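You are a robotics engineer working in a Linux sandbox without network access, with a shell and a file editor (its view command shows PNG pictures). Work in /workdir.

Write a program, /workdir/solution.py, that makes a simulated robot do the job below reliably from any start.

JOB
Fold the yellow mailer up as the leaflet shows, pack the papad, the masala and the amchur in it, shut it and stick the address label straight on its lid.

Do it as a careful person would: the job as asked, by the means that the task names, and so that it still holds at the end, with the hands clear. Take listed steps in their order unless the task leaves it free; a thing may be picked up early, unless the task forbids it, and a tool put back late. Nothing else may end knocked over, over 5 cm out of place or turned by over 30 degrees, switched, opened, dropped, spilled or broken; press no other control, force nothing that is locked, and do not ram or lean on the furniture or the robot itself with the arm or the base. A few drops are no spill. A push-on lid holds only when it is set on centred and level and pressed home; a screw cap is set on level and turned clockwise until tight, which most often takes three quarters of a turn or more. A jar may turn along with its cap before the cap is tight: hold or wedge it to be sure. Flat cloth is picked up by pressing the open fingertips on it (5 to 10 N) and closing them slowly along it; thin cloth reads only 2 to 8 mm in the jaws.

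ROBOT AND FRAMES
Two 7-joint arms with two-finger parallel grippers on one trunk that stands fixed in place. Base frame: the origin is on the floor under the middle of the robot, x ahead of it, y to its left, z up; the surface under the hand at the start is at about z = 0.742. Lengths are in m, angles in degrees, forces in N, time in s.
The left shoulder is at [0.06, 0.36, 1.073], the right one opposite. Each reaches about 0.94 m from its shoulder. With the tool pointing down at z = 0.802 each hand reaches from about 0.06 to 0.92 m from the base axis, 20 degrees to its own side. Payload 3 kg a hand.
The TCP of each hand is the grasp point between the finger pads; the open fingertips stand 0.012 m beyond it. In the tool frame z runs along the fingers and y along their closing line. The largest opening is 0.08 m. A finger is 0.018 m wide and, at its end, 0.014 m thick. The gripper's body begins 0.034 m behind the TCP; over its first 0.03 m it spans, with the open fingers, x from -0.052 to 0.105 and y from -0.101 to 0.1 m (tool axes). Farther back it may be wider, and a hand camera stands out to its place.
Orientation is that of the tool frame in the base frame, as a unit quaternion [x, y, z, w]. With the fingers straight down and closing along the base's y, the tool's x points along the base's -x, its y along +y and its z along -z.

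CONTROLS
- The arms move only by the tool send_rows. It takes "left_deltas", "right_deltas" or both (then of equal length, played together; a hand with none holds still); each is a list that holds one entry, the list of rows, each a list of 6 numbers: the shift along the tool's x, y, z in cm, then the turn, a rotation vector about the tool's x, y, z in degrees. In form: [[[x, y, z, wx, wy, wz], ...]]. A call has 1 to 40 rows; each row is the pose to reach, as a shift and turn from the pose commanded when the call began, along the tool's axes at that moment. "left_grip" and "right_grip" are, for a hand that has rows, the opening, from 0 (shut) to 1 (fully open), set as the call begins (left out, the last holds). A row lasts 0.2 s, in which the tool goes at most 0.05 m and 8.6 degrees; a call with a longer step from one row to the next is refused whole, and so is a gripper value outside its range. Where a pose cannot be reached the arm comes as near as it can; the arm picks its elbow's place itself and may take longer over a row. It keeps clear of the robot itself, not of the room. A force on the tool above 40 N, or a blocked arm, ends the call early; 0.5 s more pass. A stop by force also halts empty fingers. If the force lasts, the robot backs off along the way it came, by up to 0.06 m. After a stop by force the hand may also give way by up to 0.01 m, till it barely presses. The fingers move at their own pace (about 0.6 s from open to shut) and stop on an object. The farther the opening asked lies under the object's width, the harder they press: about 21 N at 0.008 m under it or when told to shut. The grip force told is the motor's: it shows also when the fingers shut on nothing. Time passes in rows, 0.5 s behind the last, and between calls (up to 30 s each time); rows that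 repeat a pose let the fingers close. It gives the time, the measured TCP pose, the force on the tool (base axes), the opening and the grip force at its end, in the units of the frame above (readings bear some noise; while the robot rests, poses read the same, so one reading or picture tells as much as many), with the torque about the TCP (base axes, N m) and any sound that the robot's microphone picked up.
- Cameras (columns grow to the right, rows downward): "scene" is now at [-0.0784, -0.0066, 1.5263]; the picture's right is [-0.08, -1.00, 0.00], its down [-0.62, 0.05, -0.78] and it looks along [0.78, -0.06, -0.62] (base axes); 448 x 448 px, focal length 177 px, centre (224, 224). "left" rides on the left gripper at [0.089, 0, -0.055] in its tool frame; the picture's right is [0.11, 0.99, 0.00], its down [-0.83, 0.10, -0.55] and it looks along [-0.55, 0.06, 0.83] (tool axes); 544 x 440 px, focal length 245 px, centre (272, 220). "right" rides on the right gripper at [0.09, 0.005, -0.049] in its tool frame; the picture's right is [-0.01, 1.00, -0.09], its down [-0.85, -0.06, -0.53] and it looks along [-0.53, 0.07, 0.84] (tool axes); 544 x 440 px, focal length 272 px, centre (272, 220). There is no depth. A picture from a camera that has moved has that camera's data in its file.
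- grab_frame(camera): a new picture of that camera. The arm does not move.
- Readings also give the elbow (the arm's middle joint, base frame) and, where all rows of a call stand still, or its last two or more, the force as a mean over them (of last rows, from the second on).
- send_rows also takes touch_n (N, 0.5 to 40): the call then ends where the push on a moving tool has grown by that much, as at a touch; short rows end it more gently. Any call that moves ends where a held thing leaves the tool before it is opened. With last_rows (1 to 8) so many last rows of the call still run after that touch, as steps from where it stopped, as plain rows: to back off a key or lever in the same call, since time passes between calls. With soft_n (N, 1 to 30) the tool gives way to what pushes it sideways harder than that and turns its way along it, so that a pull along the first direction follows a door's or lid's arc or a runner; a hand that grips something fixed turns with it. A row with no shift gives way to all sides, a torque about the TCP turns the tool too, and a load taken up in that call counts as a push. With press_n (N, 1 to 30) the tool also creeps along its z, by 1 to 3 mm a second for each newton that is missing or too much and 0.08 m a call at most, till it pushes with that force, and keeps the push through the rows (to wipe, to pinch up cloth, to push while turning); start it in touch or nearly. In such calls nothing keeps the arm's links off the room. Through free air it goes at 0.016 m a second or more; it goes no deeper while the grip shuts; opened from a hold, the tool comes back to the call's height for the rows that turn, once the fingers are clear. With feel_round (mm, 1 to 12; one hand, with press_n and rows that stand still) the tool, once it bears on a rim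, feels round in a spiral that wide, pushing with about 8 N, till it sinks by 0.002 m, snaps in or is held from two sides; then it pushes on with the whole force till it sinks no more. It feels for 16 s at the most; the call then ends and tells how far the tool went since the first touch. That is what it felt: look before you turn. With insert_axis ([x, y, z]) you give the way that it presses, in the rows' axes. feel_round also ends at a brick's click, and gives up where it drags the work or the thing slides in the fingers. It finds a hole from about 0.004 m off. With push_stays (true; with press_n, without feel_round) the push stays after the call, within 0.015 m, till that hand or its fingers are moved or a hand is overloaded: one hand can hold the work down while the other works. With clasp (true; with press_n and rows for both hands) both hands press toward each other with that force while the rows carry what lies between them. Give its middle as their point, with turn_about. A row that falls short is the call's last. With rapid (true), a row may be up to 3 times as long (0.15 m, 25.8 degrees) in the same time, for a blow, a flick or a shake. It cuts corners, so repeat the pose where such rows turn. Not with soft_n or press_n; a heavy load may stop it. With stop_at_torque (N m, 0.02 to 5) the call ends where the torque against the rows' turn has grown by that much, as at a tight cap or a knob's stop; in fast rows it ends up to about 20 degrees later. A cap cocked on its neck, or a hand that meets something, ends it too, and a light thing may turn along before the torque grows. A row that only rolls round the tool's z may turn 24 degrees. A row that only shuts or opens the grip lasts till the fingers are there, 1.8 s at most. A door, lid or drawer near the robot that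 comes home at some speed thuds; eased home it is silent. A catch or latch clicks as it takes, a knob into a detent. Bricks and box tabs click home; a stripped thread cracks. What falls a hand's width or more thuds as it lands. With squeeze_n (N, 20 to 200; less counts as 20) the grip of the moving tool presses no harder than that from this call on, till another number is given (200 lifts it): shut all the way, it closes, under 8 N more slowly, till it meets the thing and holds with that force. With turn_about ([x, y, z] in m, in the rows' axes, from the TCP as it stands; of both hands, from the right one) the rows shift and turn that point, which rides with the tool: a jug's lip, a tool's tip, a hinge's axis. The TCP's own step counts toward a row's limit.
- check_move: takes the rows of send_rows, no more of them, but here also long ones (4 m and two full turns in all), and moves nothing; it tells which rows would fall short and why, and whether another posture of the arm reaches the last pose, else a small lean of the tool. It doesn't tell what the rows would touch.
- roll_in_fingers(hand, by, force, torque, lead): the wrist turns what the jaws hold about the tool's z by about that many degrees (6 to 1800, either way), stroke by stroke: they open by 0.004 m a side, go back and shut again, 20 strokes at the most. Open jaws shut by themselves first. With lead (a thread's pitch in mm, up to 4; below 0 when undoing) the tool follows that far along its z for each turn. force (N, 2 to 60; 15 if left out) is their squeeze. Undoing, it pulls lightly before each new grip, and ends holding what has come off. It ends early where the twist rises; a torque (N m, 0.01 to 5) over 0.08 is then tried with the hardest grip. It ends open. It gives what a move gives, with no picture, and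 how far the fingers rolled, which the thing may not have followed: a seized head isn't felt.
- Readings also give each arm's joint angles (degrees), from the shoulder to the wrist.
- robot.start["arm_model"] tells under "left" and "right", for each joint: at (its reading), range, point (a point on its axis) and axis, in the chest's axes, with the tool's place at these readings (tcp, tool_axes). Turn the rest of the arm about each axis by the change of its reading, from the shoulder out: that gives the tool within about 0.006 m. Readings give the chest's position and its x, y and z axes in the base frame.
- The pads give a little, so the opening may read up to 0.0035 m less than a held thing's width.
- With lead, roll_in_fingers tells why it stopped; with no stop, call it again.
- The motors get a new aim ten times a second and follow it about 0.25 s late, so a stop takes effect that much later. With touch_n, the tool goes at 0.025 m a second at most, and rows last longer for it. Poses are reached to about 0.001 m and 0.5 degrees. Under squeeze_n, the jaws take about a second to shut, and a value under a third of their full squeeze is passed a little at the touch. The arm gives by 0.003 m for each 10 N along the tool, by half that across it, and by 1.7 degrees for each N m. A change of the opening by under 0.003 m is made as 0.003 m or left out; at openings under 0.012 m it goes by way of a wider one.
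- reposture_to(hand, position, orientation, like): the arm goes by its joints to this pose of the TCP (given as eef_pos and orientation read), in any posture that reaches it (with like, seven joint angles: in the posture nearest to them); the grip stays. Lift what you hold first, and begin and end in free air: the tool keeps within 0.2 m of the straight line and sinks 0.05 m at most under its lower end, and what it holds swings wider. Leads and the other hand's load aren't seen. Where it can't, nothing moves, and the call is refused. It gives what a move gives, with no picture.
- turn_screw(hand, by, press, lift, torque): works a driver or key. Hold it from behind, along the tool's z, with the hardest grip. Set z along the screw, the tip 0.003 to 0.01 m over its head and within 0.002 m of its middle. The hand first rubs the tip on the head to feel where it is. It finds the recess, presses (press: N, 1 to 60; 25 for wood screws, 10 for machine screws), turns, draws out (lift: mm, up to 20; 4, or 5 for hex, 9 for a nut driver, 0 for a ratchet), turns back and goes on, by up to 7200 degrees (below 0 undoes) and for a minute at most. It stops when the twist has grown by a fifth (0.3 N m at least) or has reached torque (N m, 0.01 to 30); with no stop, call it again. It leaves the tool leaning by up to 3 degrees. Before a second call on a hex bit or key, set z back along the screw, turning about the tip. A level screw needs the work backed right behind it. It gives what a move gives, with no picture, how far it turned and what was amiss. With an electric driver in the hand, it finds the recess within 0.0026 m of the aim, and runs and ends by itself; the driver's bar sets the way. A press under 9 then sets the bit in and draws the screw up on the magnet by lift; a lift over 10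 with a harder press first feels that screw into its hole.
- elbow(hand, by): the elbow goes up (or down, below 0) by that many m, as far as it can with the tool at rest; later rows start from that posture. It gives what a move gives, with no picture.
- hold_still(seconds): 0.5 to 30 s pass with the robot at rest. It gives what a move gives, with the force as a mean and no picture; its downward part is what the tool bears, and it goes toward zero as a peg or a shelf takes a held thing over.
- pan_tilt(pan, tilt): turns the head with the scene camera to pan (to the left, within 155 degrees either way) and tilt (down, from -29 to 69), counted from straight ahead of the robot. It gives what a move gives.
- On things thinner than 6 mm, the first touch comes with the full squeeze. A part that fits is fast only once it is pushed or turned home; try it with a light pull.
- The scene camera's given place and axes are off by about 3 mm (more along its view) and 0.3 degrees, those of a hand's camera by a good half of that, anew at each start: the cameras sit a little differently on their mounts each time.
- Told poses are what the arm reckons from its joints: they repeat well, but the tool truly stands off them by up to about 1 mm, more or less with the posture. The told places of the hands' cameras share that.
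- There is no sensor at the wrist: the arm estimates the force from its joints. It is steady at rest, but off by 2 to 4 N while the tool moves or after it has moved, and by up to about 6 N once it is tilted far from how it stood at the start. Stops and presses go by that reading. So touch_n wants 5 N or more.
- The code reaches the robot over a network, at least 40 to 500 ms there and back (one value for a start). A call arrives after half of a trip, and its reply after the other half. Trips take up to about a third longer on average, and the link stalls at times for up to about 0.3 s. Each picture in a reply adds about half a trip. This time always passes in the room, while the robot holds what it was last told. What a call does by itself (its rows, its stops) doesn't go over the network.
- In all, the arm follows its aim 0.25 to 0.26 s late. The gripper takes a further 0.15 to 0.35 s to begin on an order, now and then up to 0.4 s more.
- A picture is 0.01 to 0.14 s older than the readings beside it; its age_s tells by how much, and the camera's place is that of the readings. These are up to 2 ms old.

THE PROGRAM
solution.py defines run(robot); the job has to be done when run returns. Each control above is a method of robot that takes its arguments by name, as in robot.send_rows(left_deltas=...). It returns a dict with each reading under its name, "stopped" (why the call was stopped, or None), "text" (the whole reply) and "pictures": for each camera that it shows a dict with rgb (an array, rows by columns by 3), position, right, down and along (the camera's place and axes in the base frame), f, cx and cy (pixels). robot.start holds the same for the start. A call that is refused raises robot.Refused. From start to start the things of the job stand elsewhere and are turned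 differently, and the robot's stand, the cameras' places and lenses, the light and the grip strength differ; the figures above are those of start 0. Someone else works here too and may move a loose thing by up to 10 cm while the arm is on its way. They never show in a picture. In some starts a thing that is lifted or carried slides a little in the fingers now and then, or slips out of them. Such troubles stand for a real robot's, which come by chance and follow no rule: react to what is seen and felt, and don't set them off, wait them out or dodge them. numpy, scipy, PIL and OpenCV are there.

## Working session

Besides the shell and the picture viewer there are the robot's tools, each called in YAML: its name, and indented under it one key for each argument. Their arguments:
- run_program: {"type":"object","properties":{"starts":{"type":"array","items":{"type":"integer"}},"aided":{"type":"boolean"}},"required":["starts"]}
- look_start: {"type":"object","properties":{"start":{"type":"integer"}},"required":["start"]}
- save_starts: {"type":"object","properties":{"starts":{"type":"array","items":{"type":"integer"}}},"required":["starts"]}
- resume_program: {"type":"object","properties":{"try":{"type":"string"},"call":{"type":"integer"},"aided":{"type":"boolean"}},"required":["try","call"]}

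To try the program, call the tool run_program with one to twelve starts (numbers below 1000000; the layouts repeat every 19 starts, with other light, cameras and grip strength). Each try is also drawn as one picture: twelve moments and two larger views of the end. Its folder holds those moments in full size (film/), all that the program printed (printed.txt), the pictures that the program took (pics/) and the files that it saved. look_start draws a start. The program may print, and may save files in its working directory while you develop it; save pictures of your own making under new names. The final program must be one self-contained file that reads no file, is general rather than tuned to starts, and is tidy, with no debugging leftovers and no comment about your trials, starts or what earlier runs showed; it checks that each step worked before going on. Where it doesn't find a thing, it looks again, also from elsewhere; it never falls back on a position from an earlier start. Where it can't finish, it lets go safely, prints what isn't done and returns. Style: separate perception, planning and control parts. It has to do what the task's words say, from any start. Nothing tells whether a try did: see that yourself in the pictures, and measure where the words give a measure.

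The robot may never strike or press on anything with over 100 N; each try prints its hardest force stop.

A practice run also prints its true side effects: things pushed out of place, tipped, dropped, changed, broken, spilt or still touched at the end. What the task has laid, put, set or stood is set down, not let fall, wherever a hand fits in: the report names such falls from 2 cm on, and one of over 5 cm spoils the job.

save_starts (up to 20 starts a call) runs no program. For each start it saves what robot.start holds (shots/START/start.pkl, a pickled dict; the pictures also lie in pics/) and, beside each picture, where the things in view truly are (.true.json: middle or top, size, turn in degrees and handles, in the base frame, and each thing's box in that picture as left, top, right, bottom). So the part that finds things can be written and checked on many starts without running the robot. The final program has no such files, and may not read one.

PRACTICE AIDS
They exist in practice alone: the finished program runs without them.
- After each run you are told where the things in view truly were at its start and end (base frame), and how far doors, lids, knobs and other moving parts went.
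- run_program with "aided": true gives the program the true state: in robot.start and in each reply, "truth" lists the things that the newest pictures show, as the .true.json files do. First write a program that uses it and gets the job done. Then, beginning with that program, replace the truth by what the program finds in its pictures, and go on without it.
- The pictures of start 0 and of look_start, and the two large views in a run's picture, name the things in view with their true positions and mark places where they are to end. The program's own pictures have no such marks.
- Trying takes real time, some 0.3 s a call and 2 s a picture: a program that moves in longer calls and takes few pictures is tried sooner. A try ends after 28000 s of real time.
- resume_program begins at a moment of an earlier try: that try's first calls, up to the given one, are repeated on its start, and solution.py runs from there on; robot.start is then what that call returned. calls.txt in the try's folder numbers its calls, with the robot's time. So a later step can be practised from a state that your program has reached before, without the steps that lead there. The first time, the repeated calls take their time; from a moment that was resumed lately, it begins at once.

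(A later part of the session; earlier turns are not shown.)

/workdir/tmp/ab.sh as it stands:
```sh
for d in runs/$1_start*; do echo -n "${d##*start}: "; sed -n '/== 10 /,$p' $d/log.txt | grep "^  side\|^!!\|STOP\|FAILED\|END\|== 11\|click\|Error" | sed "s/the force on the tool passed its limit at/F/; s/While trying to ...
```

run_program:
  starts: [148,167,152,154,147,131]
  aided: true

```text
start 148: the program ran to its end; ended at 894 s after 470 calls; force stops 0; side effects: none; picture: runs/104_start148/film.png
truly, at the start (base frame, m): yellow mailer middle [0.492, -0.24, 0.749], turned 34.0 degrees; papad middle [0.432, 0.181, 0.757], turned 159.0 degrees; yellow mailer inside top [0.489, -0.236, 0.751], turned 34.0 degrees; masala middle [0.62, 0.139, 0.757], turned -125.0 degrees; amchur middle [0.61, 0.037, 0.758], turned -157.0 degrees; address label middle [0.507, -0.499, 0.823], turned -143.0 degrees; yellow mailer left front ear middle [0.443, -0.369, 0.749], turned to -0.0 degrees (shut 90.0, open 0.0); label feeder middle [0.535, -0.535, 0.785], turned -143.0 degrees; yellow mailer left outer wall middle [0.393, -0.307, 0.749], turned to -0.0 degrees (shut 90.0, open 0.0); yellow mailer left wall top middle [0.369, -0.324, 0.749], turned to -0.0 degrees (shut 90.0, open 0.0); yellow mailer front wall middle [0.537, -0.306, 0.749], turned to 0.0 degrees (shut 90.0, open 0.0); yellow mailer left inner wall middle [0.345, -0.34, 0.749], turned to 0.0 degrees (shut 90.0, open 0.0); yellow mailer left back ear middle [0.354, -0.239, 0.749], turned to 0.0 degrees (shut 90.0, open 0.0); yellow mailer back wall middle [0.446, -0.174, 0.749], turned to -0.0 degrees (shut 90.0, open 0.0); yellow mailer right front ear middle [0.629,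 -0.241, 0.749], turned to -0.0 degrees (shut 90.0, open 0.0); yellow mailer right outer wall middle [0.59, -0.172, 0.749], turned to -0.0 degrees (shut 90.0, open 0.0)
truly, at the end (base frame, m): yellow mailer middle [0.507, -0.005, 0.749], turned -80.0 degrees; papad middle [0.746, 0.144, 0.757], turned 122.0 degrees; yellow mailer inside top [0.511, -0.004, 0.751], turned -80.0 degrees; masala middle [0.781, 0.029, 0.757], turned -58.0 degrees; amchur middle [0.824, 0.158, 0.758], turned 122.0 degrees; address label middle [0.507, -0.499, 0.823], turned -143.0 degrees; yellow mailer left lid wing middle [0.541, 0.104, 0.854], turned to -1.3 degrees (shut 90.0, open 0.0); yellow mailer right lid wing middle [0.577, -0.094, 0.854], turned to 0.1 degrees (shut 90.0, open 0.0); yellow mailer tuck flap middle [0.556, 0.004, 0.929], turned to 0.0 degrees (shut 90.0, open 0.0); yellow mailer left wall top middle [0.491, 0.084, 0.802], turned to 84.5 degrees (shut 90.0, open 0.0); yellow mailer right wall top middle [0.523, -0.093, 0.802], turned to 94.8 degrees (shut 90.0, open 0.0); yellow mailer lid middle [0.559, 0.005, 0.854], turned to 2.5 degrees (shut 90.0, open 0.0); yellow mailer left outer wall middle [0.49, 0.087, 0.776], turned to 89.5 degrees (shut 90.0, open 0.0); yellow mailer right outer wall middle [0.524, -0.096, 0.776], turned to 89.5 degrees (shut 90.0, open 0.0); yellow mailer left inner wall middle [0.491, 0.08, 0.777], turned to 94.7 degrees (shut 90.0, open 0.0); yellow mailer right inner wall middle [0.522, -0.089, 0.776], turned to 84.4 degrees (shut 90.0, open 0.0)
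truly, parts that move: yellow mailer left front ear turns from 90 (shut) to 0 (open) degrees: -0 at the start, -9.1 to 137.7 on the way, 89.5 at the end; yellow mailer left outer wall turns from 90 (shut) to 0 (open) degrees: -0 at the start, -0 to 90.6 on the way, 89.5 at the end; yellow mailer left wall top turns from 90 (shut) to 0 (open) degrees: -0 at the start, -0.1 to 84.5 on the way, 84.5 at the end; yellow mailer front wall turns from 90 (shut) to 0 (open) degrees: 0 at the start, 0 to 139 on the way, 90.7 at the end; yellow mailer left inner wall turns from 90 (shut) to 0 (open) degrees: 0 at the start, 0 to 130.7 on the way, 94.7 at the end; yellow mailer left back ear turns from 90 (shut) to 0 (open) degrees: 0 at the start, -7.3 to 140.7 on the way, 89.4 at the end; yellow mailer back wall turns from 90 (shut) to 0 (open) degrees: -0 at the start, -0 to 89.4 on the way, 89.4 at the end; yellow mailer right front ear turns from 90 (shut) to 0 (open) degrees: -0 at the start, -9.1 to 137 on the way, 89.5 at the end

start 167: the program ran to its end; ended at 927 s after 488 calls; force stops 0; side effects: none; picture: runs/104_start167/film.png
truly, at the start (base frame, m): yellow mailer middle [0.492, -0.24, 0.749], turned 34.0 degrees; papad middle [0.432, 0.181, 0.757], turned 159.0 degrees; yellow mailer inside top [0.489, -0.236, 0.751], turned 34.0 degrees; masala middle [0.62, 0.139, 0.757], turned -125.0 degrees; amchur middle [0.61, 0.037, 0.758], turned -157.0 degrees; address label middle [0.507, -0.499, 0.823], turned -143.0 degrees; yellow mailer right lid wing middle [0.485, -0.052, 0.749], turned to 0.0 degrees (shut 90.0, open 0.0); label feeder middle [0.535, -0.535, 0.785], turned -143.0 degrees; yellow mailer left front ear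 middle [0.443, -0.369, 0.749], turned to -0.0 degrees (shut 90.0, open 0.0); yellow mailer tuck flap middle [0.36, -0.047, 0.749], turned to -0.0 degrees (shut 90.0, open 0.0); yellow mailer front wall middle [0.537, -0.306, 0.749], turned to 0.0 degrees (shut 90.0, open 0.0); yellow mailer right back ear middle [0.54, -0.111, 0.749], turned to 0.0 degrees (shut 90.0, open 0.0); yellow mailer left outer wall middle [0.393, -0.307, 0.749], turned to -0.0 degrees (shut 90.0, open 0.0); yellow mailer lid middle [0.402, -0.109, 0.749], turned to -0.0 degrees (shut 90.0, open 0.0); yellow mailer left wall top middle [0.369, -0.324, 0.749], turned to -0.0 degrees (shut 90.0, open 0.0); yellow mailer left inner wall middle [0.345, -0.34, 0.749], turned to 0.0 degrees (shut 90.0, open 0.0)
truly, at the end (base frame, m): yellow mailer middle [0.474, -0.079, 0.749], turned -73.0 degrees; papad middle [0.717, 0.166, 0.757], turned 77.0 degrees; yellow mailer inside top [0.478, -0.077, 0.751], turned -73.0 degrees; masala middle [0.775, 0.078, 0.757], turned 32.0 degrees; amchur middle [0.574, 0.216, 0.758], turned 77.0 degrees; address label middle [0.507, -0.499, 0.823], turned -143.0 degrees; yellow mailer left lid wing middle [0.495, 0.033, 0.854], turned to -1.4 degrees (shut 90.0, open 0.0); yellow mailer right lid wing middle [0.554, -0.159, 0.854], turned to 0.0 degrees (shut 90.0, open 0.0); yellow mailer tuck flap middle [0.522, -0.064, 0.929], turned to 0.0 degrees (shut 90.0, open 0.0); yellow mailer right wall top middle [0.5, -0.164, 0.802], turned to 93.6 degrees (shut 90.0, open 0.0); yellow mailer left wall top middle [0.447, 0.007, 0.802], turned to 88.2 degrees (shut 90.0, open 0.0); yellow mailer lid middle [0.524, -0.063, 0.854], turned to 2.3 degrees (shut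 90.0, open 0.0); yellow mailer right outer wall middle [0.501, -0.168, 0.776], turned to 89.5 degrees (shut 90.0, open 0.0); yellow mailer right inner wall middle [0.499, -0.161, 0.776], turned to 85.6 degrees (shut 90.0, open 0.0); yellow mailer left outer wall middle [0.446, 0.01, 0.776], turned to 89.5 degrees (shut 90.0, open 0.0); yellow mailer left inner wall middle [0.448, 0.004, 0.777], turned to 91.0 degrees (shut 90.0, open 0.0)
truly, parts that move: yellow mailer right lid wing turns from 90 (shut) to 0 (open) degrees: 0 at the start, 0 to 0 on the way, 0 at the end; yellow mailer left front ear turns from 90 (shut) to 0 (open) degrees: -0 at the start, -9.8 to 138.7 on the way, 89.5 at the end; yellow mailer tuck flap turns from 90 (shut) to 0 (open) degrees: -0 at the start, -0 to -0 on the way, 0 at the end; yellow mailer front wall turns from 90 (shut) to 0 (open) degrees: 0 at the start, 0 to 139.3 on the way, 90.9 at the end; yellow mailer right back ear turns from 90 (shut) to 0 (open) degrees: 0 at the start, -7 to 137.3 on the way, 84.9 at the end; yellow mailer left outer wall turns from 90 (shut) to 0 (open) degrees: -0 at the start, -0 to 90.6 on the way, 89.5 at the end; yellow mailer lid turns from 90 (shut) to 0 (open) degrees: -0 at the start, -0 to 13.8 on the way, 2.3 at the end; yellow mailer left wall top turns from 90 (shut) to 0 (open) degrees: -0 at the start, -0.1 to 88.2 on the way, 88.2 at the end

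start 152: the program ran to its end; ended at 1060 s after 508 calls; force stops 0; side effects: none; picture: runs/104_start152/film.png
truly, at the start (base frame, m): yellow mailer middle [0.52, -0.26, 0.744], turned -100.0 degrees; papad middle [0.598, 0.066, 0.751], turned 90.0 degrees; yellow mailer inside top [0.524, -0.261, 0.745], turned -100.0 degrees; masala middle [0.573, 0.168, 0.752], turned -62.0 degrees; amchur middle [0.802, -0.16, 0.753], turned -111.0 degrees; address label middle [0.692, -0.547, 0.818], turned -119.0 degrees; yellow mailer right outer wall middle [0.497, -0.384, 0.744], turned to -0.0 degrees (shut 90.0, open 0.0); yellow mailer right front ear middle [0.418, -0.358, 0.744], turned to -0.0 degrees (shut 90.0, open 0.0); yellow mailer right wall top middle [0.491, -0.418, 0.744], turned to -0.0 degrees (shut 90.0, open 0.0); yellow mailer right back ear middle [0.58, -0.387, 0.744], turned to 0.0 degrees (shut 90.0, open 0.0); yellow mailer front wall middle [0.438, -0.245, 0.744], turned to -0.0 degrees (shut 90.0, open 0.0); yellow mailer right inner wall middle [0.485, -0.452, 0.744], turned to -0.0 degrees (shut 90.0, open 0.0); yellow mailer back wall middle [0.603, -0.275, 0.744], turned to -0.0 degrees (shut 90.0, open 0.0); yellow mailer right lid wing middle [0.665, -0.395, 0.744], turned to 0.0 degrees (shut 90.0, open 0.0); yellow mailer lid middle [0.684, -0.29, 0.744], turned to -0.0 degrees (shut 90.0, open 0.0); yellow mailer left outer wall middle [0.543, -0.136, 0.744], turned to -0.0 degrees (shut 90.0, open 0.0)
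truly, at the end (base frame, m): yellow mailer middle [0.599, -0.015, 0.744], turned -76.0 degrees; papad middle [0.627, -0.464, 0.751], turned -9.0 degrees; yellow mailer inside top [0.603, -0.014, 0.746], turned -76.0 degrees; masala middle [0.832, -0.403, 0.752], turned 172.0 degrees; amchur middle [0.842, -0.313, 0.753], turned 172.0 degrees; address label middle [0.692, -0.547, 0.818], turned -119.0 degrees; yellow mailer right lid wing middle [0.675, -0.105, 0.858], turned to 0.0 degrees (shut 90.0, open 0.0); yellow mailer left lid wing middle [0.623, 0.101, 0.858], turned to -0.9 degrees (shut 90.0, open 0.0); yellow mailer tuck flap middle [0.647, -0.003, 0.936], turned to -0.0 degrees (shut 90.0, open 0.0); yellow mailer right wall top middle [0.622, -0.103, 0.806], turned to 94.8 degrees (shut 90.0, open 0.0); yellow mailer left wall top middle [0.576, 0.074, 0.807], turned to 83.2 degrees (shut 90.0, open 0.0); yellow mailer lid middle [0.649, -0.002, 0.858], turned to 2.6 degrees (shut 90.0, open 0.0); yellow mailer right outer wall middle [0.622, -0.107, 0.776], turned to 89.6 degrees (shut 90.0, open 0.0); yellow mailer right inner wall middle [0.621, -0.1, 0.776], turned to 84.5 degrees (shut 90.0, open 0.0); yellow mailer left outer wall middle [0.576, 0.077, 0.776], turned to 89.6 degrees (shut 90.0, open 0.0); yellow mailer left inner wall middle [0.577, 0.07, 0.777], turned to 96.1 degrees (shut 90.0, open 0.0)
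truly, parts that move: yellow mailer right outer wall turns from 90 (shut) to 0 (open) degrees: -0 at the start, -1.3 to 90.4 on the way, 89.6 at the end; yellow mailer right front ear turns from 90 (shut) to 0 (open) degrees: -0 at the start, -12 to 139.8 on the way, 89.5 at the end; yellow mailer right wall top turns from 90 (shut) to 0 (open) degrees: -0 at the start, -0.2 to 94.8 on the way, 94.8 at the end; yellow mailer right back ear turns from 90 (shut) to 0 (open) degrees: 0 at the start, -6.7 to 136.2 on the way, 84.8 at the end; yellow mailer front wall turns from 90 (shut) to 0 (open) degrees: -0 at the start, -0 to 140.7 on the way, 90.9 at the end; yellow mailer right inner wall turns from 90 (shut) to 0 (open) degrees: -0 at the start, -0 to 111.1 on the way, 84.5 at the end; yellow mailer back wall turns from 90 (shut) to 0 (open) degrees: -0 at the start, -0 to 89.3 on the way, 89.3 at the end; yellow mailer right lid wing turns from 90 (shut) to 0 (open) degrees: 0 at the start, 0 to 0 on the way, 0 at the end

start 154: the program ran to its end; ended at 884 s after 453 calls; force stops 0; side effects: none; picture: runs/104_start154/film.png
truly, at the start (base frame, m): yellow mailer middle [0.556, -0.086, 0.736], turned -105.0 degrees; papad middle [0.75, 0.143, 0.743], turned 168.0 degrees; yellow mailer inside top [0.56, -0.087, 0.737], turned -105.0 degrees; masala middle [0.517, 0.314, 0.745], turned 95.0 degrees; amchur middle [0.418, 0.195, 0.744], turned 73.0 degrees; address label middle [0.656, -0.448, 0.81], turned -117.0 degrees; yellow mailer right back ear middle [0.6, -0.215, 0.736], turned to 0.0 degrees (shut 90.0, open 0.0); yellow mailer right lid wing middle [0.677, -0.225, 0.736], turned to 0.0 degrees (shut 90.0,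 open 0.0); yellow mailer right outer wall middle [0.524, -0.204, 0.736], turned to -0.0 degrees (shut 90.0, open 0.0); yellow mailer right wall top middle [0.516, -0.233, 0.736], turned to -0.0 degrees (shut 90.0, open 0.0); yellow mailer back wall middle [0.631, -0.106, 0.736], turned to -0.0 degrees (shut 90.0, open 0.0); yellow mailer left inner wall middle [0.603, 0.089, 0.736], turned to 0.0 degrees (shut 90.0, open 0.0); yellow mailer right inner wall middle [0.509, -0.261, 0.736], turned to 0.0 degrees (shut 90.0, open 0.0); yellow mailer lid middle [0.704, -0.126, 0.736], turned to -0.0 degrees (shut 90.0, open 0.0); yellow mailer left wall top middle [0.596, 0.061, 0.736], turned to -0.0 degrees (shut 90.0, open 0.0); yellow mailer left front ear middle [0.512, 0.044, 0.736], turned to -0.0 degrees (shut 90.0, open 0.0)
truly, at the end (base frame, m): yellow mailer middle [0.546, -0.036, 0.736], turned -75.0 degrees; papad middle [0.76, 0.186, 0.743], turned 142.0 degrees; yellow mailer inside top [0.55, -0.035, 0.737], turned -75.0 degrees; masala middle [0.517, 0.314, 0.745], turned 95.0 degrees; amchur middle [0.423, 0.309, 0.744], turned 98.0 degrees; address label middle [0.656, -0.448, 0.81], turned -117.0 degrees; yellow mailer right lid wing middle [0.623, -0.122, 0.839], turned to 0.0 degrees (shut 90.0, open 0.0); yellow mailer left lid wing middle [0.568, 0.077, 0.839], turned to 1.9 degrees (shut 90.0, open 0.0); yellow mailer tuck flap middle [0.596, -0.022, 0.911], turned to -0.0 degrees (shut 90.0, open 0.0); yellow mailer right wall top middle [0.571, -0.125, 0.79], turned to 82.3 degrees (shut 90.0, open 0.0); yellow mailer left wall top middle [0.521, 0.053, 0.79], turned to 81.3 degrees (shut 90.0, open 0.0); yellow mailer lid middle [0.596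, -0.022, 0.839], turned to 0.3 degrees (shut 90.0, open 0.0); yellow mailer right outer wall middle [0.571, -0.128, 0.763], turned to 89.5 degrees (shut 90.0, open 0.0); yellow mailer right inner wall middle [0.57, -0.121, 0.764], turned to 96.8 degrees (shut 90.0, open 0.0); yellow mailer left outer wall middle [0.521, 0.056, 0.763], turned to 89.5 degrees (shut 90.0, open 0.0); yellow mailer left inner wall middle [0.522, 0.049, 0.765], turned to 97.8 degrees (shut 90.0, open 0.0)
truly, parts that move: yellow mailer right back ear turns from 90 (shut) to 0 (open) degrees: 0 at the start, -6.7 to 136.2 on the way, 89.4 at the end; yellow mailer right lid wing turns from 90 (shut) to 0 (open) degrees: 0 at the start, 0 to 0 on the way, 0 at the end; yellow mailer right outer wall turns from 90 (shut) to 0 (open) degrees: -0 at the start, -1.4 to 90.6 on the way, 89.5 at the end; yellow mailer right wall top turns from 90 (shut) to 0 (open) degrees: -0 at the start, -0.2 to 82.5 on the way, 82.3 at the end; yellow mailer back wall turns from 90 (shut) to 0 (open) degrees: -0 at the start, -0 to 89.3 on the way, 89.3 at the end; yellow mailer left inner wall turns from 90 (shut) to 0 (open) degrees: 0 at the start, 0 to 131.1 on the way, 97.8 at the end; yellow mailer right inner wall turns from 90 (shut) to 0 (open) degrees: 0 at the start, 0 to 129.2 on the way, 96.8 at the end; yellow mailer lid turns from 90 (shut) to 0 (open) degrees: -0 at the start, -0 to 12.3 on the way, 0.3 at the end

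start 147: the program ran to its end; ended at 1116 s after 506 calls; force stops 0; side effects: none; picture: runs/104_start147/film.png
truly, at the start (base frame, m): yellow mailer middle [0.519, 0.13, 0.75], turned -119.0 degrees; papad middle [0.534, 0.441, 0.757], turned -22.0 degrees; yellow mailer inside top [0.523, 0.128, 0.752], turned -119.0 degrees; masala middle [0.685, 0.381, 0.759], turned 148.0 degrees; amchur middle [0.445, 0.396, 0.758], turned -7.0 degrees; address label middle [0.748, -0.248, 0.824], turned -48.0 degrees; label feeder middle [0.782, -0.218, 0.786], turned -48.0 degrees; yellow mailer right lid wing middle [0.614, -0.039, 0.75], turned to 0.0 degrees (shut 90.0, open 0.0); yellow mailer tuck flap middle [0.731, 0.012, 0.75], turned to -0.0 degrees (shut 90.0, open 0.0); yellow mailer lid middle [0.663, 0.05, 0.75], turned to -0.0 degrees (shut 90.0, open 0.0); yellow mailer right back ear middle [0.536, -0.006, 0.75], turned to 0.0 degrees (shut 90.0, open 0.0); yellow mailer back wall middle [0.592, 0.089, 0.75], turned to -0.0 degrees (shut 90.0, open 0.0); yellow mailer left front ear middle [0.501, 0.266, 0.75], turned to -0.0 degrees (shut 90.0, open 0.0); yellow mailer right wall top middle [0.444, -0.005, 0.75], turned to -0.0 degrees (shut 90.0, open 0.0); yellow mailer right outer wall middle [0.46, 0.025, 0.75], turned to -0.0 degrees (shut 90.0, open 0.0); yellow mailer left inner wall middle [0.61, 0.293, 0.75], turned to -0.0 degrees (shut 90.0, open 0.0)
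truly, at the end (base frame, m): yellow mailer middle [0.546, -0.012, 0.75], turned -65.0 degrees; papad middle [0.534, 0.441, 0.757], turned -22.0 degrees; yellow mailer inside top [0.55, -0.01, 0.752], turned -65.0 degrees; masala middle [0.685, 0.381, 0.759], turned 148.0 degrees; amchur middle [0.445, 0.396, 0.758], turned -7.0 degrees; address label middle [0.748, -0.248, 0.824], turned -48.0 degrees; yellow mailer left lid wing middle [0.588, 0.119, 0.855], turned to -1.4 degrees (shut 90.0, open 0.0); yellow mailer tuck flap middle [0.655, 0.039, 0.928], turned to -0.0 degrees (shut 90.0, open 0.0); yellow mailer left inner wall middle [0.504, 0.077, 0.812], turned to 73.1 degrees (shut 90.0, open 0.0); yellow mailer left wall top middle [0.492, 0.103, 0.801], turned to 40.0 degrees (shut 90.0, open 0.0); yellow mailer right lid wing middle [0.674, -0.064, 0.855], turned to 0.0 degrees (shut 90.0, open 0.0); yellow mailer right front ear middle [0.546, -0.112, 0.786], turned to 82.8 degrees (shut 90.0, open 0.0); yellow mailer left back ear middle [0.546, 0.088, 0.786], turned to 79.8 degrees (shut 90.0, open 0.0); yellow mailer lid middle [0.631, 0.028, 0.855], turned to 2.0 degrees (shut 90.0, open 0.0); yellow mailer left outer wall middle [0.499, 0.086, 0.774], turned to 52.0 degrees (shut 90.0, open 0.0); yellow mailer left front ear middle [0.468, 0.051, 0.786], turned to 81.1 degrees (shut 90.0, open 0.0)
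truly, parts that move: yellow mailer right lid wing turns from 90 (shut) to 0 (open) degrees: 0 at the start, 0 to 0 on the way, 0 at the end; yellow mailer tuck flap turns from 90 (shut) to 0 (open) degrees: -0 at the start, -0 to -0 on the way, -0 at the end; yellow mailer lid turns from 90 (shut) to 0 (open) degrees: -0 at the start, -0 to 12.5 on the way, 2 at the end; yellow mailer right back ear turns from 90 (shut) to 0 (open) degrees: 0 at the start, -6.7 to 136.7 on the way, 80.4 at the end; yellow mailer back wall turns from 90 (shut) to 0 (open) degrees: -0 at the start, -0 to 81.6 on the way, 67.9 at the end; yellow mailer left front ear turns from 90 (shut) to 0 (open) degrees: -0 at the start, -12.1 to 137.5 on the way, 81.1 at the end; yellow mailer right wall top turns from 90 (shut) to 0 (open) degrees: -0 at the start, -0.2 to 0.2 on the way, -0.2 at the end; yellow mailer right outer wall turns from 90 (shut) to 0 (open) degrees: -0 at the start, -0.8 to 1.3 on the way, 0.6 at the end

start 131: the program ran to its end; ended at 782 s after 396 calls; force stops 0; side effects: none; picture: runs/104_start131/film.png
truly, at the start (base frame, m): yellow mailer middle [0.421, -0.297, 0.748], turned -85.0 degrees; papad middle [0.637, -0.011, 0.756], turned -112.0 degrees; yellow mailer inside top [0.426, -0.297, 0.749], turned -85.0 degrees; masala middle [0.548, -0.099, 0.757], turned 20.0 degrees; amchur middle [0.563, 0.06, 0.757], turned -123.0 degrees; address label middle [0.411, -0.587, 0.822], turned -130.0 degrees; yellow mailer left inner wall middle [0.405, -0.114, 0.748], turned to -0.0 degrees (shut 90.0, open 0.0); yellow mailer right front ear middle [0.349, -0.416, 0.748], turned to -0.0 degrees (shut 90.0, open 0.0); yellow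 mailer right outer wall middle [0.432, -0.417, 0.748], turned to -0.0 degrees (shut 90.0, open 0.0); yellow mailer right wall top middle [0.435, -0.449, 0.748], turned to -0.0 degrees (shut 90.0, open 0.0); yellow mailer left wall top middle [0.408, -0.145, 0.748], turned to -0.0 degrees (shut 90.0, open 0.0); yellow mailer right inner wall middle [0.437, -0.48, 0.748], turned to -0.0 degrees (shut 90.0, open 0.0); yellow mailer left back ear middle [0.494, -0.178, 0.748], turned to 0.0 degrees (shut 90.0, open 0.0); yellow mailer front wall middle [0.338, -0.305, 0.748], turned to 0.0 degrees (shut 90.0, open 0.0); yellow mailer left outer wall middle [0.411, -0.177, 0.748], turned to -0.0 degrees (shut 90.0, open 0.0); yellow mailer right back ear middle [0.513, -0.402, 0.748], turned to 0.0 degrees (shut 90.0, open 0.0)
truly, at the end (base frame, m): yellow mailer middle [0.511, -0.01, 0.748], turned -80.0 degrees; papad middle [0.791, -0.009, 0.756], turned -7.0 degrees; yellow mailer inside top [0.515, -0.01, 0.749], turned -80.0 degrees; masala middle [0.799, 0.08, 0.757], turned -58.0 degrees; amchur middle [0.753, -0.118, 0.757], turned -23.0 degrees; address label middle [0.411, -0.587, 0.822], turned -130.0 degrees; yellow mailer left lid wing middle [0.574, 0.104, 0.856], turned to -1.4 degrees (shut 90.0, open 0.0); yellow mailer left inner wall middle [0.489, 0.108, 0.812], turned to 72.0 degrees (shut 90.0, open 0.0); yellow mailer right lid wing middle [0.61, -0.095, 0.856], turned to 0.0 degrees (shut 90.0, open 0.0); yellow mailer tuck flap middle [0.608, 0.007, 0.933], turned to -0.0 degrees (shut 90.0, open 0.0); yellow mailer left wall top middle [0.486, 0.124, 0.789], turned to 18.2 degrees (shut 90.0, open 0.0); yellow mailer right front ear middle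 [0.484, -0.109, 0.782], turned to 81.2 degrees (shut 90.0, open 0.0); yellow mailer left front ear middle [0.451, 0.072, 0.782], turned to 81.6 degrees (shut 90.0, open 0.0); yellow mailer lid middle [0.592, 0.004, 0.856], turned to 3.4 degrees (shut 90.0, open 0.0); yellow mailer left back ear middle [0.534, 0.088, 0.781], turned to 80.2 degrees (shut 90.0, open 0.0); yellow mailer left outer wall middle [0.491, 0.101, 0.767], turned to 40.9 degrees (shut 90.0, open 0.0)
truly, parts that move: yellow mailer left inner wall turns from 90 (shut) to 0 (open) degrees: -0 at the start, -0 to 127.8 on the way, 72 at the end; yellow mailer right front ear turns from 90 (shut) to 0 (open) degrees: -0 at the start, -12 to 137.9 on the way, 81.2 at the end; yellow mailer right outer wall turns from 90 (shut) to 0 (open) degrees: -0 at the start, -0.9 to 0.9 on the way, 0.5 at the end; yellow mailer right wall top turns from 90 (shut) to 0 (open) degrees: -0 at the start, -0.3 to 0.2 on the way, -0.2 at the end; yellow mailer left wall top turns from 90 (shut) to 0 (open) degrees: -0 at the start, -0.1 to 43.4 on the way, 18.2 at the end; yellow mailer right inner wall turns from 90 (shut) to 0 (open) degrees: -0 at the start, -0 to 0.4 on the way, 0.2 at the end; yellow mailer left back ear turns from 90 (shut) to 0 (open) degrees: 0 at the start, -6.6 to 137.1 on the way, 80.2 at the end; yellow mailer front wall turns from 90 (shut) to 0 (open) degrees: 0 at the start, 0 to 140.5 on the way, 67.2 at the end
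```

```bash
cd /workdir && cp tmp/solution_098.py solution.py; bash tmp/ab.sh 104
```

```text
131: !! down;48 18 55;[299] STOP 4 (left hand): held;!! pinch;!! the left wall does not click home;39 25 64;!! found nothing to hold down;40 25 64;!! found nothing to hold down;40 25 64;!! found nothing to hold down;40 25 64;!! found nothing to hold down;40 25 64;FAILED roll the left wall over;
147: !! down;48 25 51;!! pinch;!! the left wall does not click home;52 32 63;[292] STOP 6 (left hand): held;[295] STOP 5 (left hand): held;[299] STOP 5 (left hand): held;[303] STOP 4 (left hand): held;!! the left wall does not click home;54 38 74;!! found nothing to hold down;53 38 74;!! found nothing to hold down;53 38 74;!! found nothing to hold down;53 38 74;FAILED roll the left wall over;
148: !! s2;21 8 24;!! down;46 18 54;!! pinch;!! the left wall does not click home;51 38 64;[379] click;90 90 90;|| RIGHT;!! s4;48 10 29;!! down;48 32 50;[462] click;90 90 90;== 12 @470 t=893 END;
152: !! s2;19 8 24;!! down;49 18 55;[347] STOP 4 (left hand): held;!! pinch;!! the left wall does not click home;51 38 63;[388] STOP 9 (left hand): held;[390] STOP 7 (left hand): held;[393] STOP 5 (left hand): held;[397] STOP 5 (left hand): held;[401] STOP 5 (left hand): held;[412] click;90 90 90;|| RIGHT;!! s4;47 10 28;!! down;50 25 49;[500] click;90 90 90;== 12 @508 t=1058 END;
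154: !! down;46 32 46;!! pinch;!! the left wall does not click home;52 38 66;[324] click;90 90 90;|| RIGHT;!! s1;2 8 21;!! down;46 32 49;!! pinch;!! the right wall does not click home;48 38 63;[445] click;90 90 90;== 12 @453 t=883 END;
167: !! s2;20 8 24;!! down;46 25 49;!! pinch;!! the left wall does not click home;52 38 63;[391] click;90 90 90;|| RIGHT;!! s4;46 18 26;!! down;47 32 53;[480] click;90 90 90;== 12 @488 t=926 END;
```

```bash
cd /workdir && ls && ls src && wc -l src/*.py && diff <(cat src/[a-z]_*.py) solution.py
```

```text
__pycache__
dev
pics
runs
shots
solution.py
src
src_bak_072
src_bak_080
src_bak_082
src_bak_090
src_bak_096
src_bak_098
start0
tmp
a_geometry.py
b_fit.py
c_room.py
d_1folds.py
d_2layout.py
d_3pack.py
e_arms.py
f_job.py
g_run.py
   270 src/a_geometry.py
   295 src/b_fit.py
   195 src/c_room.py
   256 src/d_1folds.py
   253 src/d_2layout.py
   163 src/d_3pack.py
   177 src/e_arms.py
   664 src/f_job.py
    15 src/g_run.py
  2288 total
538c538
<     for outer, curl in ((0, 0), (0, 25), (0, 50), (25, 55), (50, 30), (50, 55), (50, 75), (50, 95), (50, 115)):
---
>     for outer, curl in ((0, 0), (0, 25), (0, 50), (25, 55), (50, 55), (50, 75), (50, 95), (50, 115)):
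769d768
< BENT_OVER = 165                         # the slope of an inner panel that lies nearly level above the ears
918,919c917,918
< def corner_pose(box, hand, outer):
<     """The outer finger against the top of a side wall that stands half open, the inner finger on its inner panel."""
---
> def corner_pose(box, hand, outer, gap=0.):
>     """The outer finger against the top of a side wall that stands half open, the inner finger above its inner panel."""
921c920
<     return at(box, (s * (box.length / 2 + box.height * c + CARD / 2), SIDE_V, box.height * sine), 0,
---
>     return at(box, (s * (box.length / 2 + box.height * c + CARD / 2 + gap), SIDE_V, box.height * sine), 0,
926,935c925,928
<     """Takes up a side wall that has sprung half open: bends its inner panel over, then pushes the outer wall upright.
< 
<     Once creased, the outer wall does not rise by itself, and the inner panel would jam on the ears.
<     """
<     rest, curl = box.get(hand + '_outer'), box.get(hand + '_rim') + box.get(hand + '_inner')
<     risen = min(rest + 0.4 * (BENT_OVER - rest - curl), 83)
<     first = rest - 7, curl - 11
<     way = [side_pose(box, hand, box.length / 2, *angles, 0.013, lean=np.interp(sum(angles), (90, 150), (0, 25)))
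<            for angles in [first] + between([first, (risen, BENT_OVER - risen)], (1 / 6, 1 / 6))]
<     return [raised(way[0], 0.05)] + way + [corner_pose(box, hand, outer) for outer in np.linspace(risen, 88, 7)]
---
>     """Pushes a side wall upright again that has been rolled over but has sprung back."""
>     rest = box.get(hand + '_outer')
>     first = corner_pose(box, hand, rest, 0.008)
>     return [raised(first, 0.07), first] + [corner_pose(box, hand, outer) for outer in np.linspace(rest + 5, 87, 6)]
1474d1466
<         self.adrift = set()         # the hands whose aim a stop has made inexact
1541d1532
<             self.adrift.update(HANDS if stopped else ways)
1580d1570
<             self.adrift.discard(hand)
1589,1596d1578
<     def realign(self):
<         """Rows count from the commanded pose, which a stop changes. This makes it known again; it needs free air."""
<         for hand in sorted(self.adrift):
<             try:
<                 self.reposture(hand, self.aim[hand], self.joints(hand), splits=0)
<             except Failed:
<                 self.aim[hand] = self.pose(hand)
< 
1759d1740
<         self.arms.realign()
2023c2004
<         if box.get(hand + '_outer') > 20:
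---
>         if box.get(hand + '_rim') + box.get(hand + '_inner') > 82:
2231d2211
<         self.arms.realign()
```

```bash
cd /workdir && ls runs | tail -30 && ls dev
```

```text
099_start188
099_start207
100_start145
100_start146
100_start147
100_start148
100_start149
100_start151
100_start152
100_start153
100_start154
100_start226
101_start148
102_start147
102_start148
102_start152
102_start154
102_start167
103_start131
103_start147
103_start148
103_start152
103_start154
103_start167
104_start131
104_start147
104_start148
104_start152
104_start154
104_start167
base.py
calls.py
clear.py
data.py
dry.py
dry2.py
dry_stubs.py
e1.py
e2.py
e3.py
ed.py
ends.py
fitc.py
fitc2.py
inhand.py
kin.py
last.sh
lg.sh
lib.py
mk.sh
model.py
mont.py
moves.py
opt_ear.py
opt_ear2.py
packed.py
raw.py
scan.py
seq.py
seq1.py
seq2.py
spy.py
surv.py
trk.py
trkeval.py
x.py
x_abort.py
x_job.py
x_label.py
```

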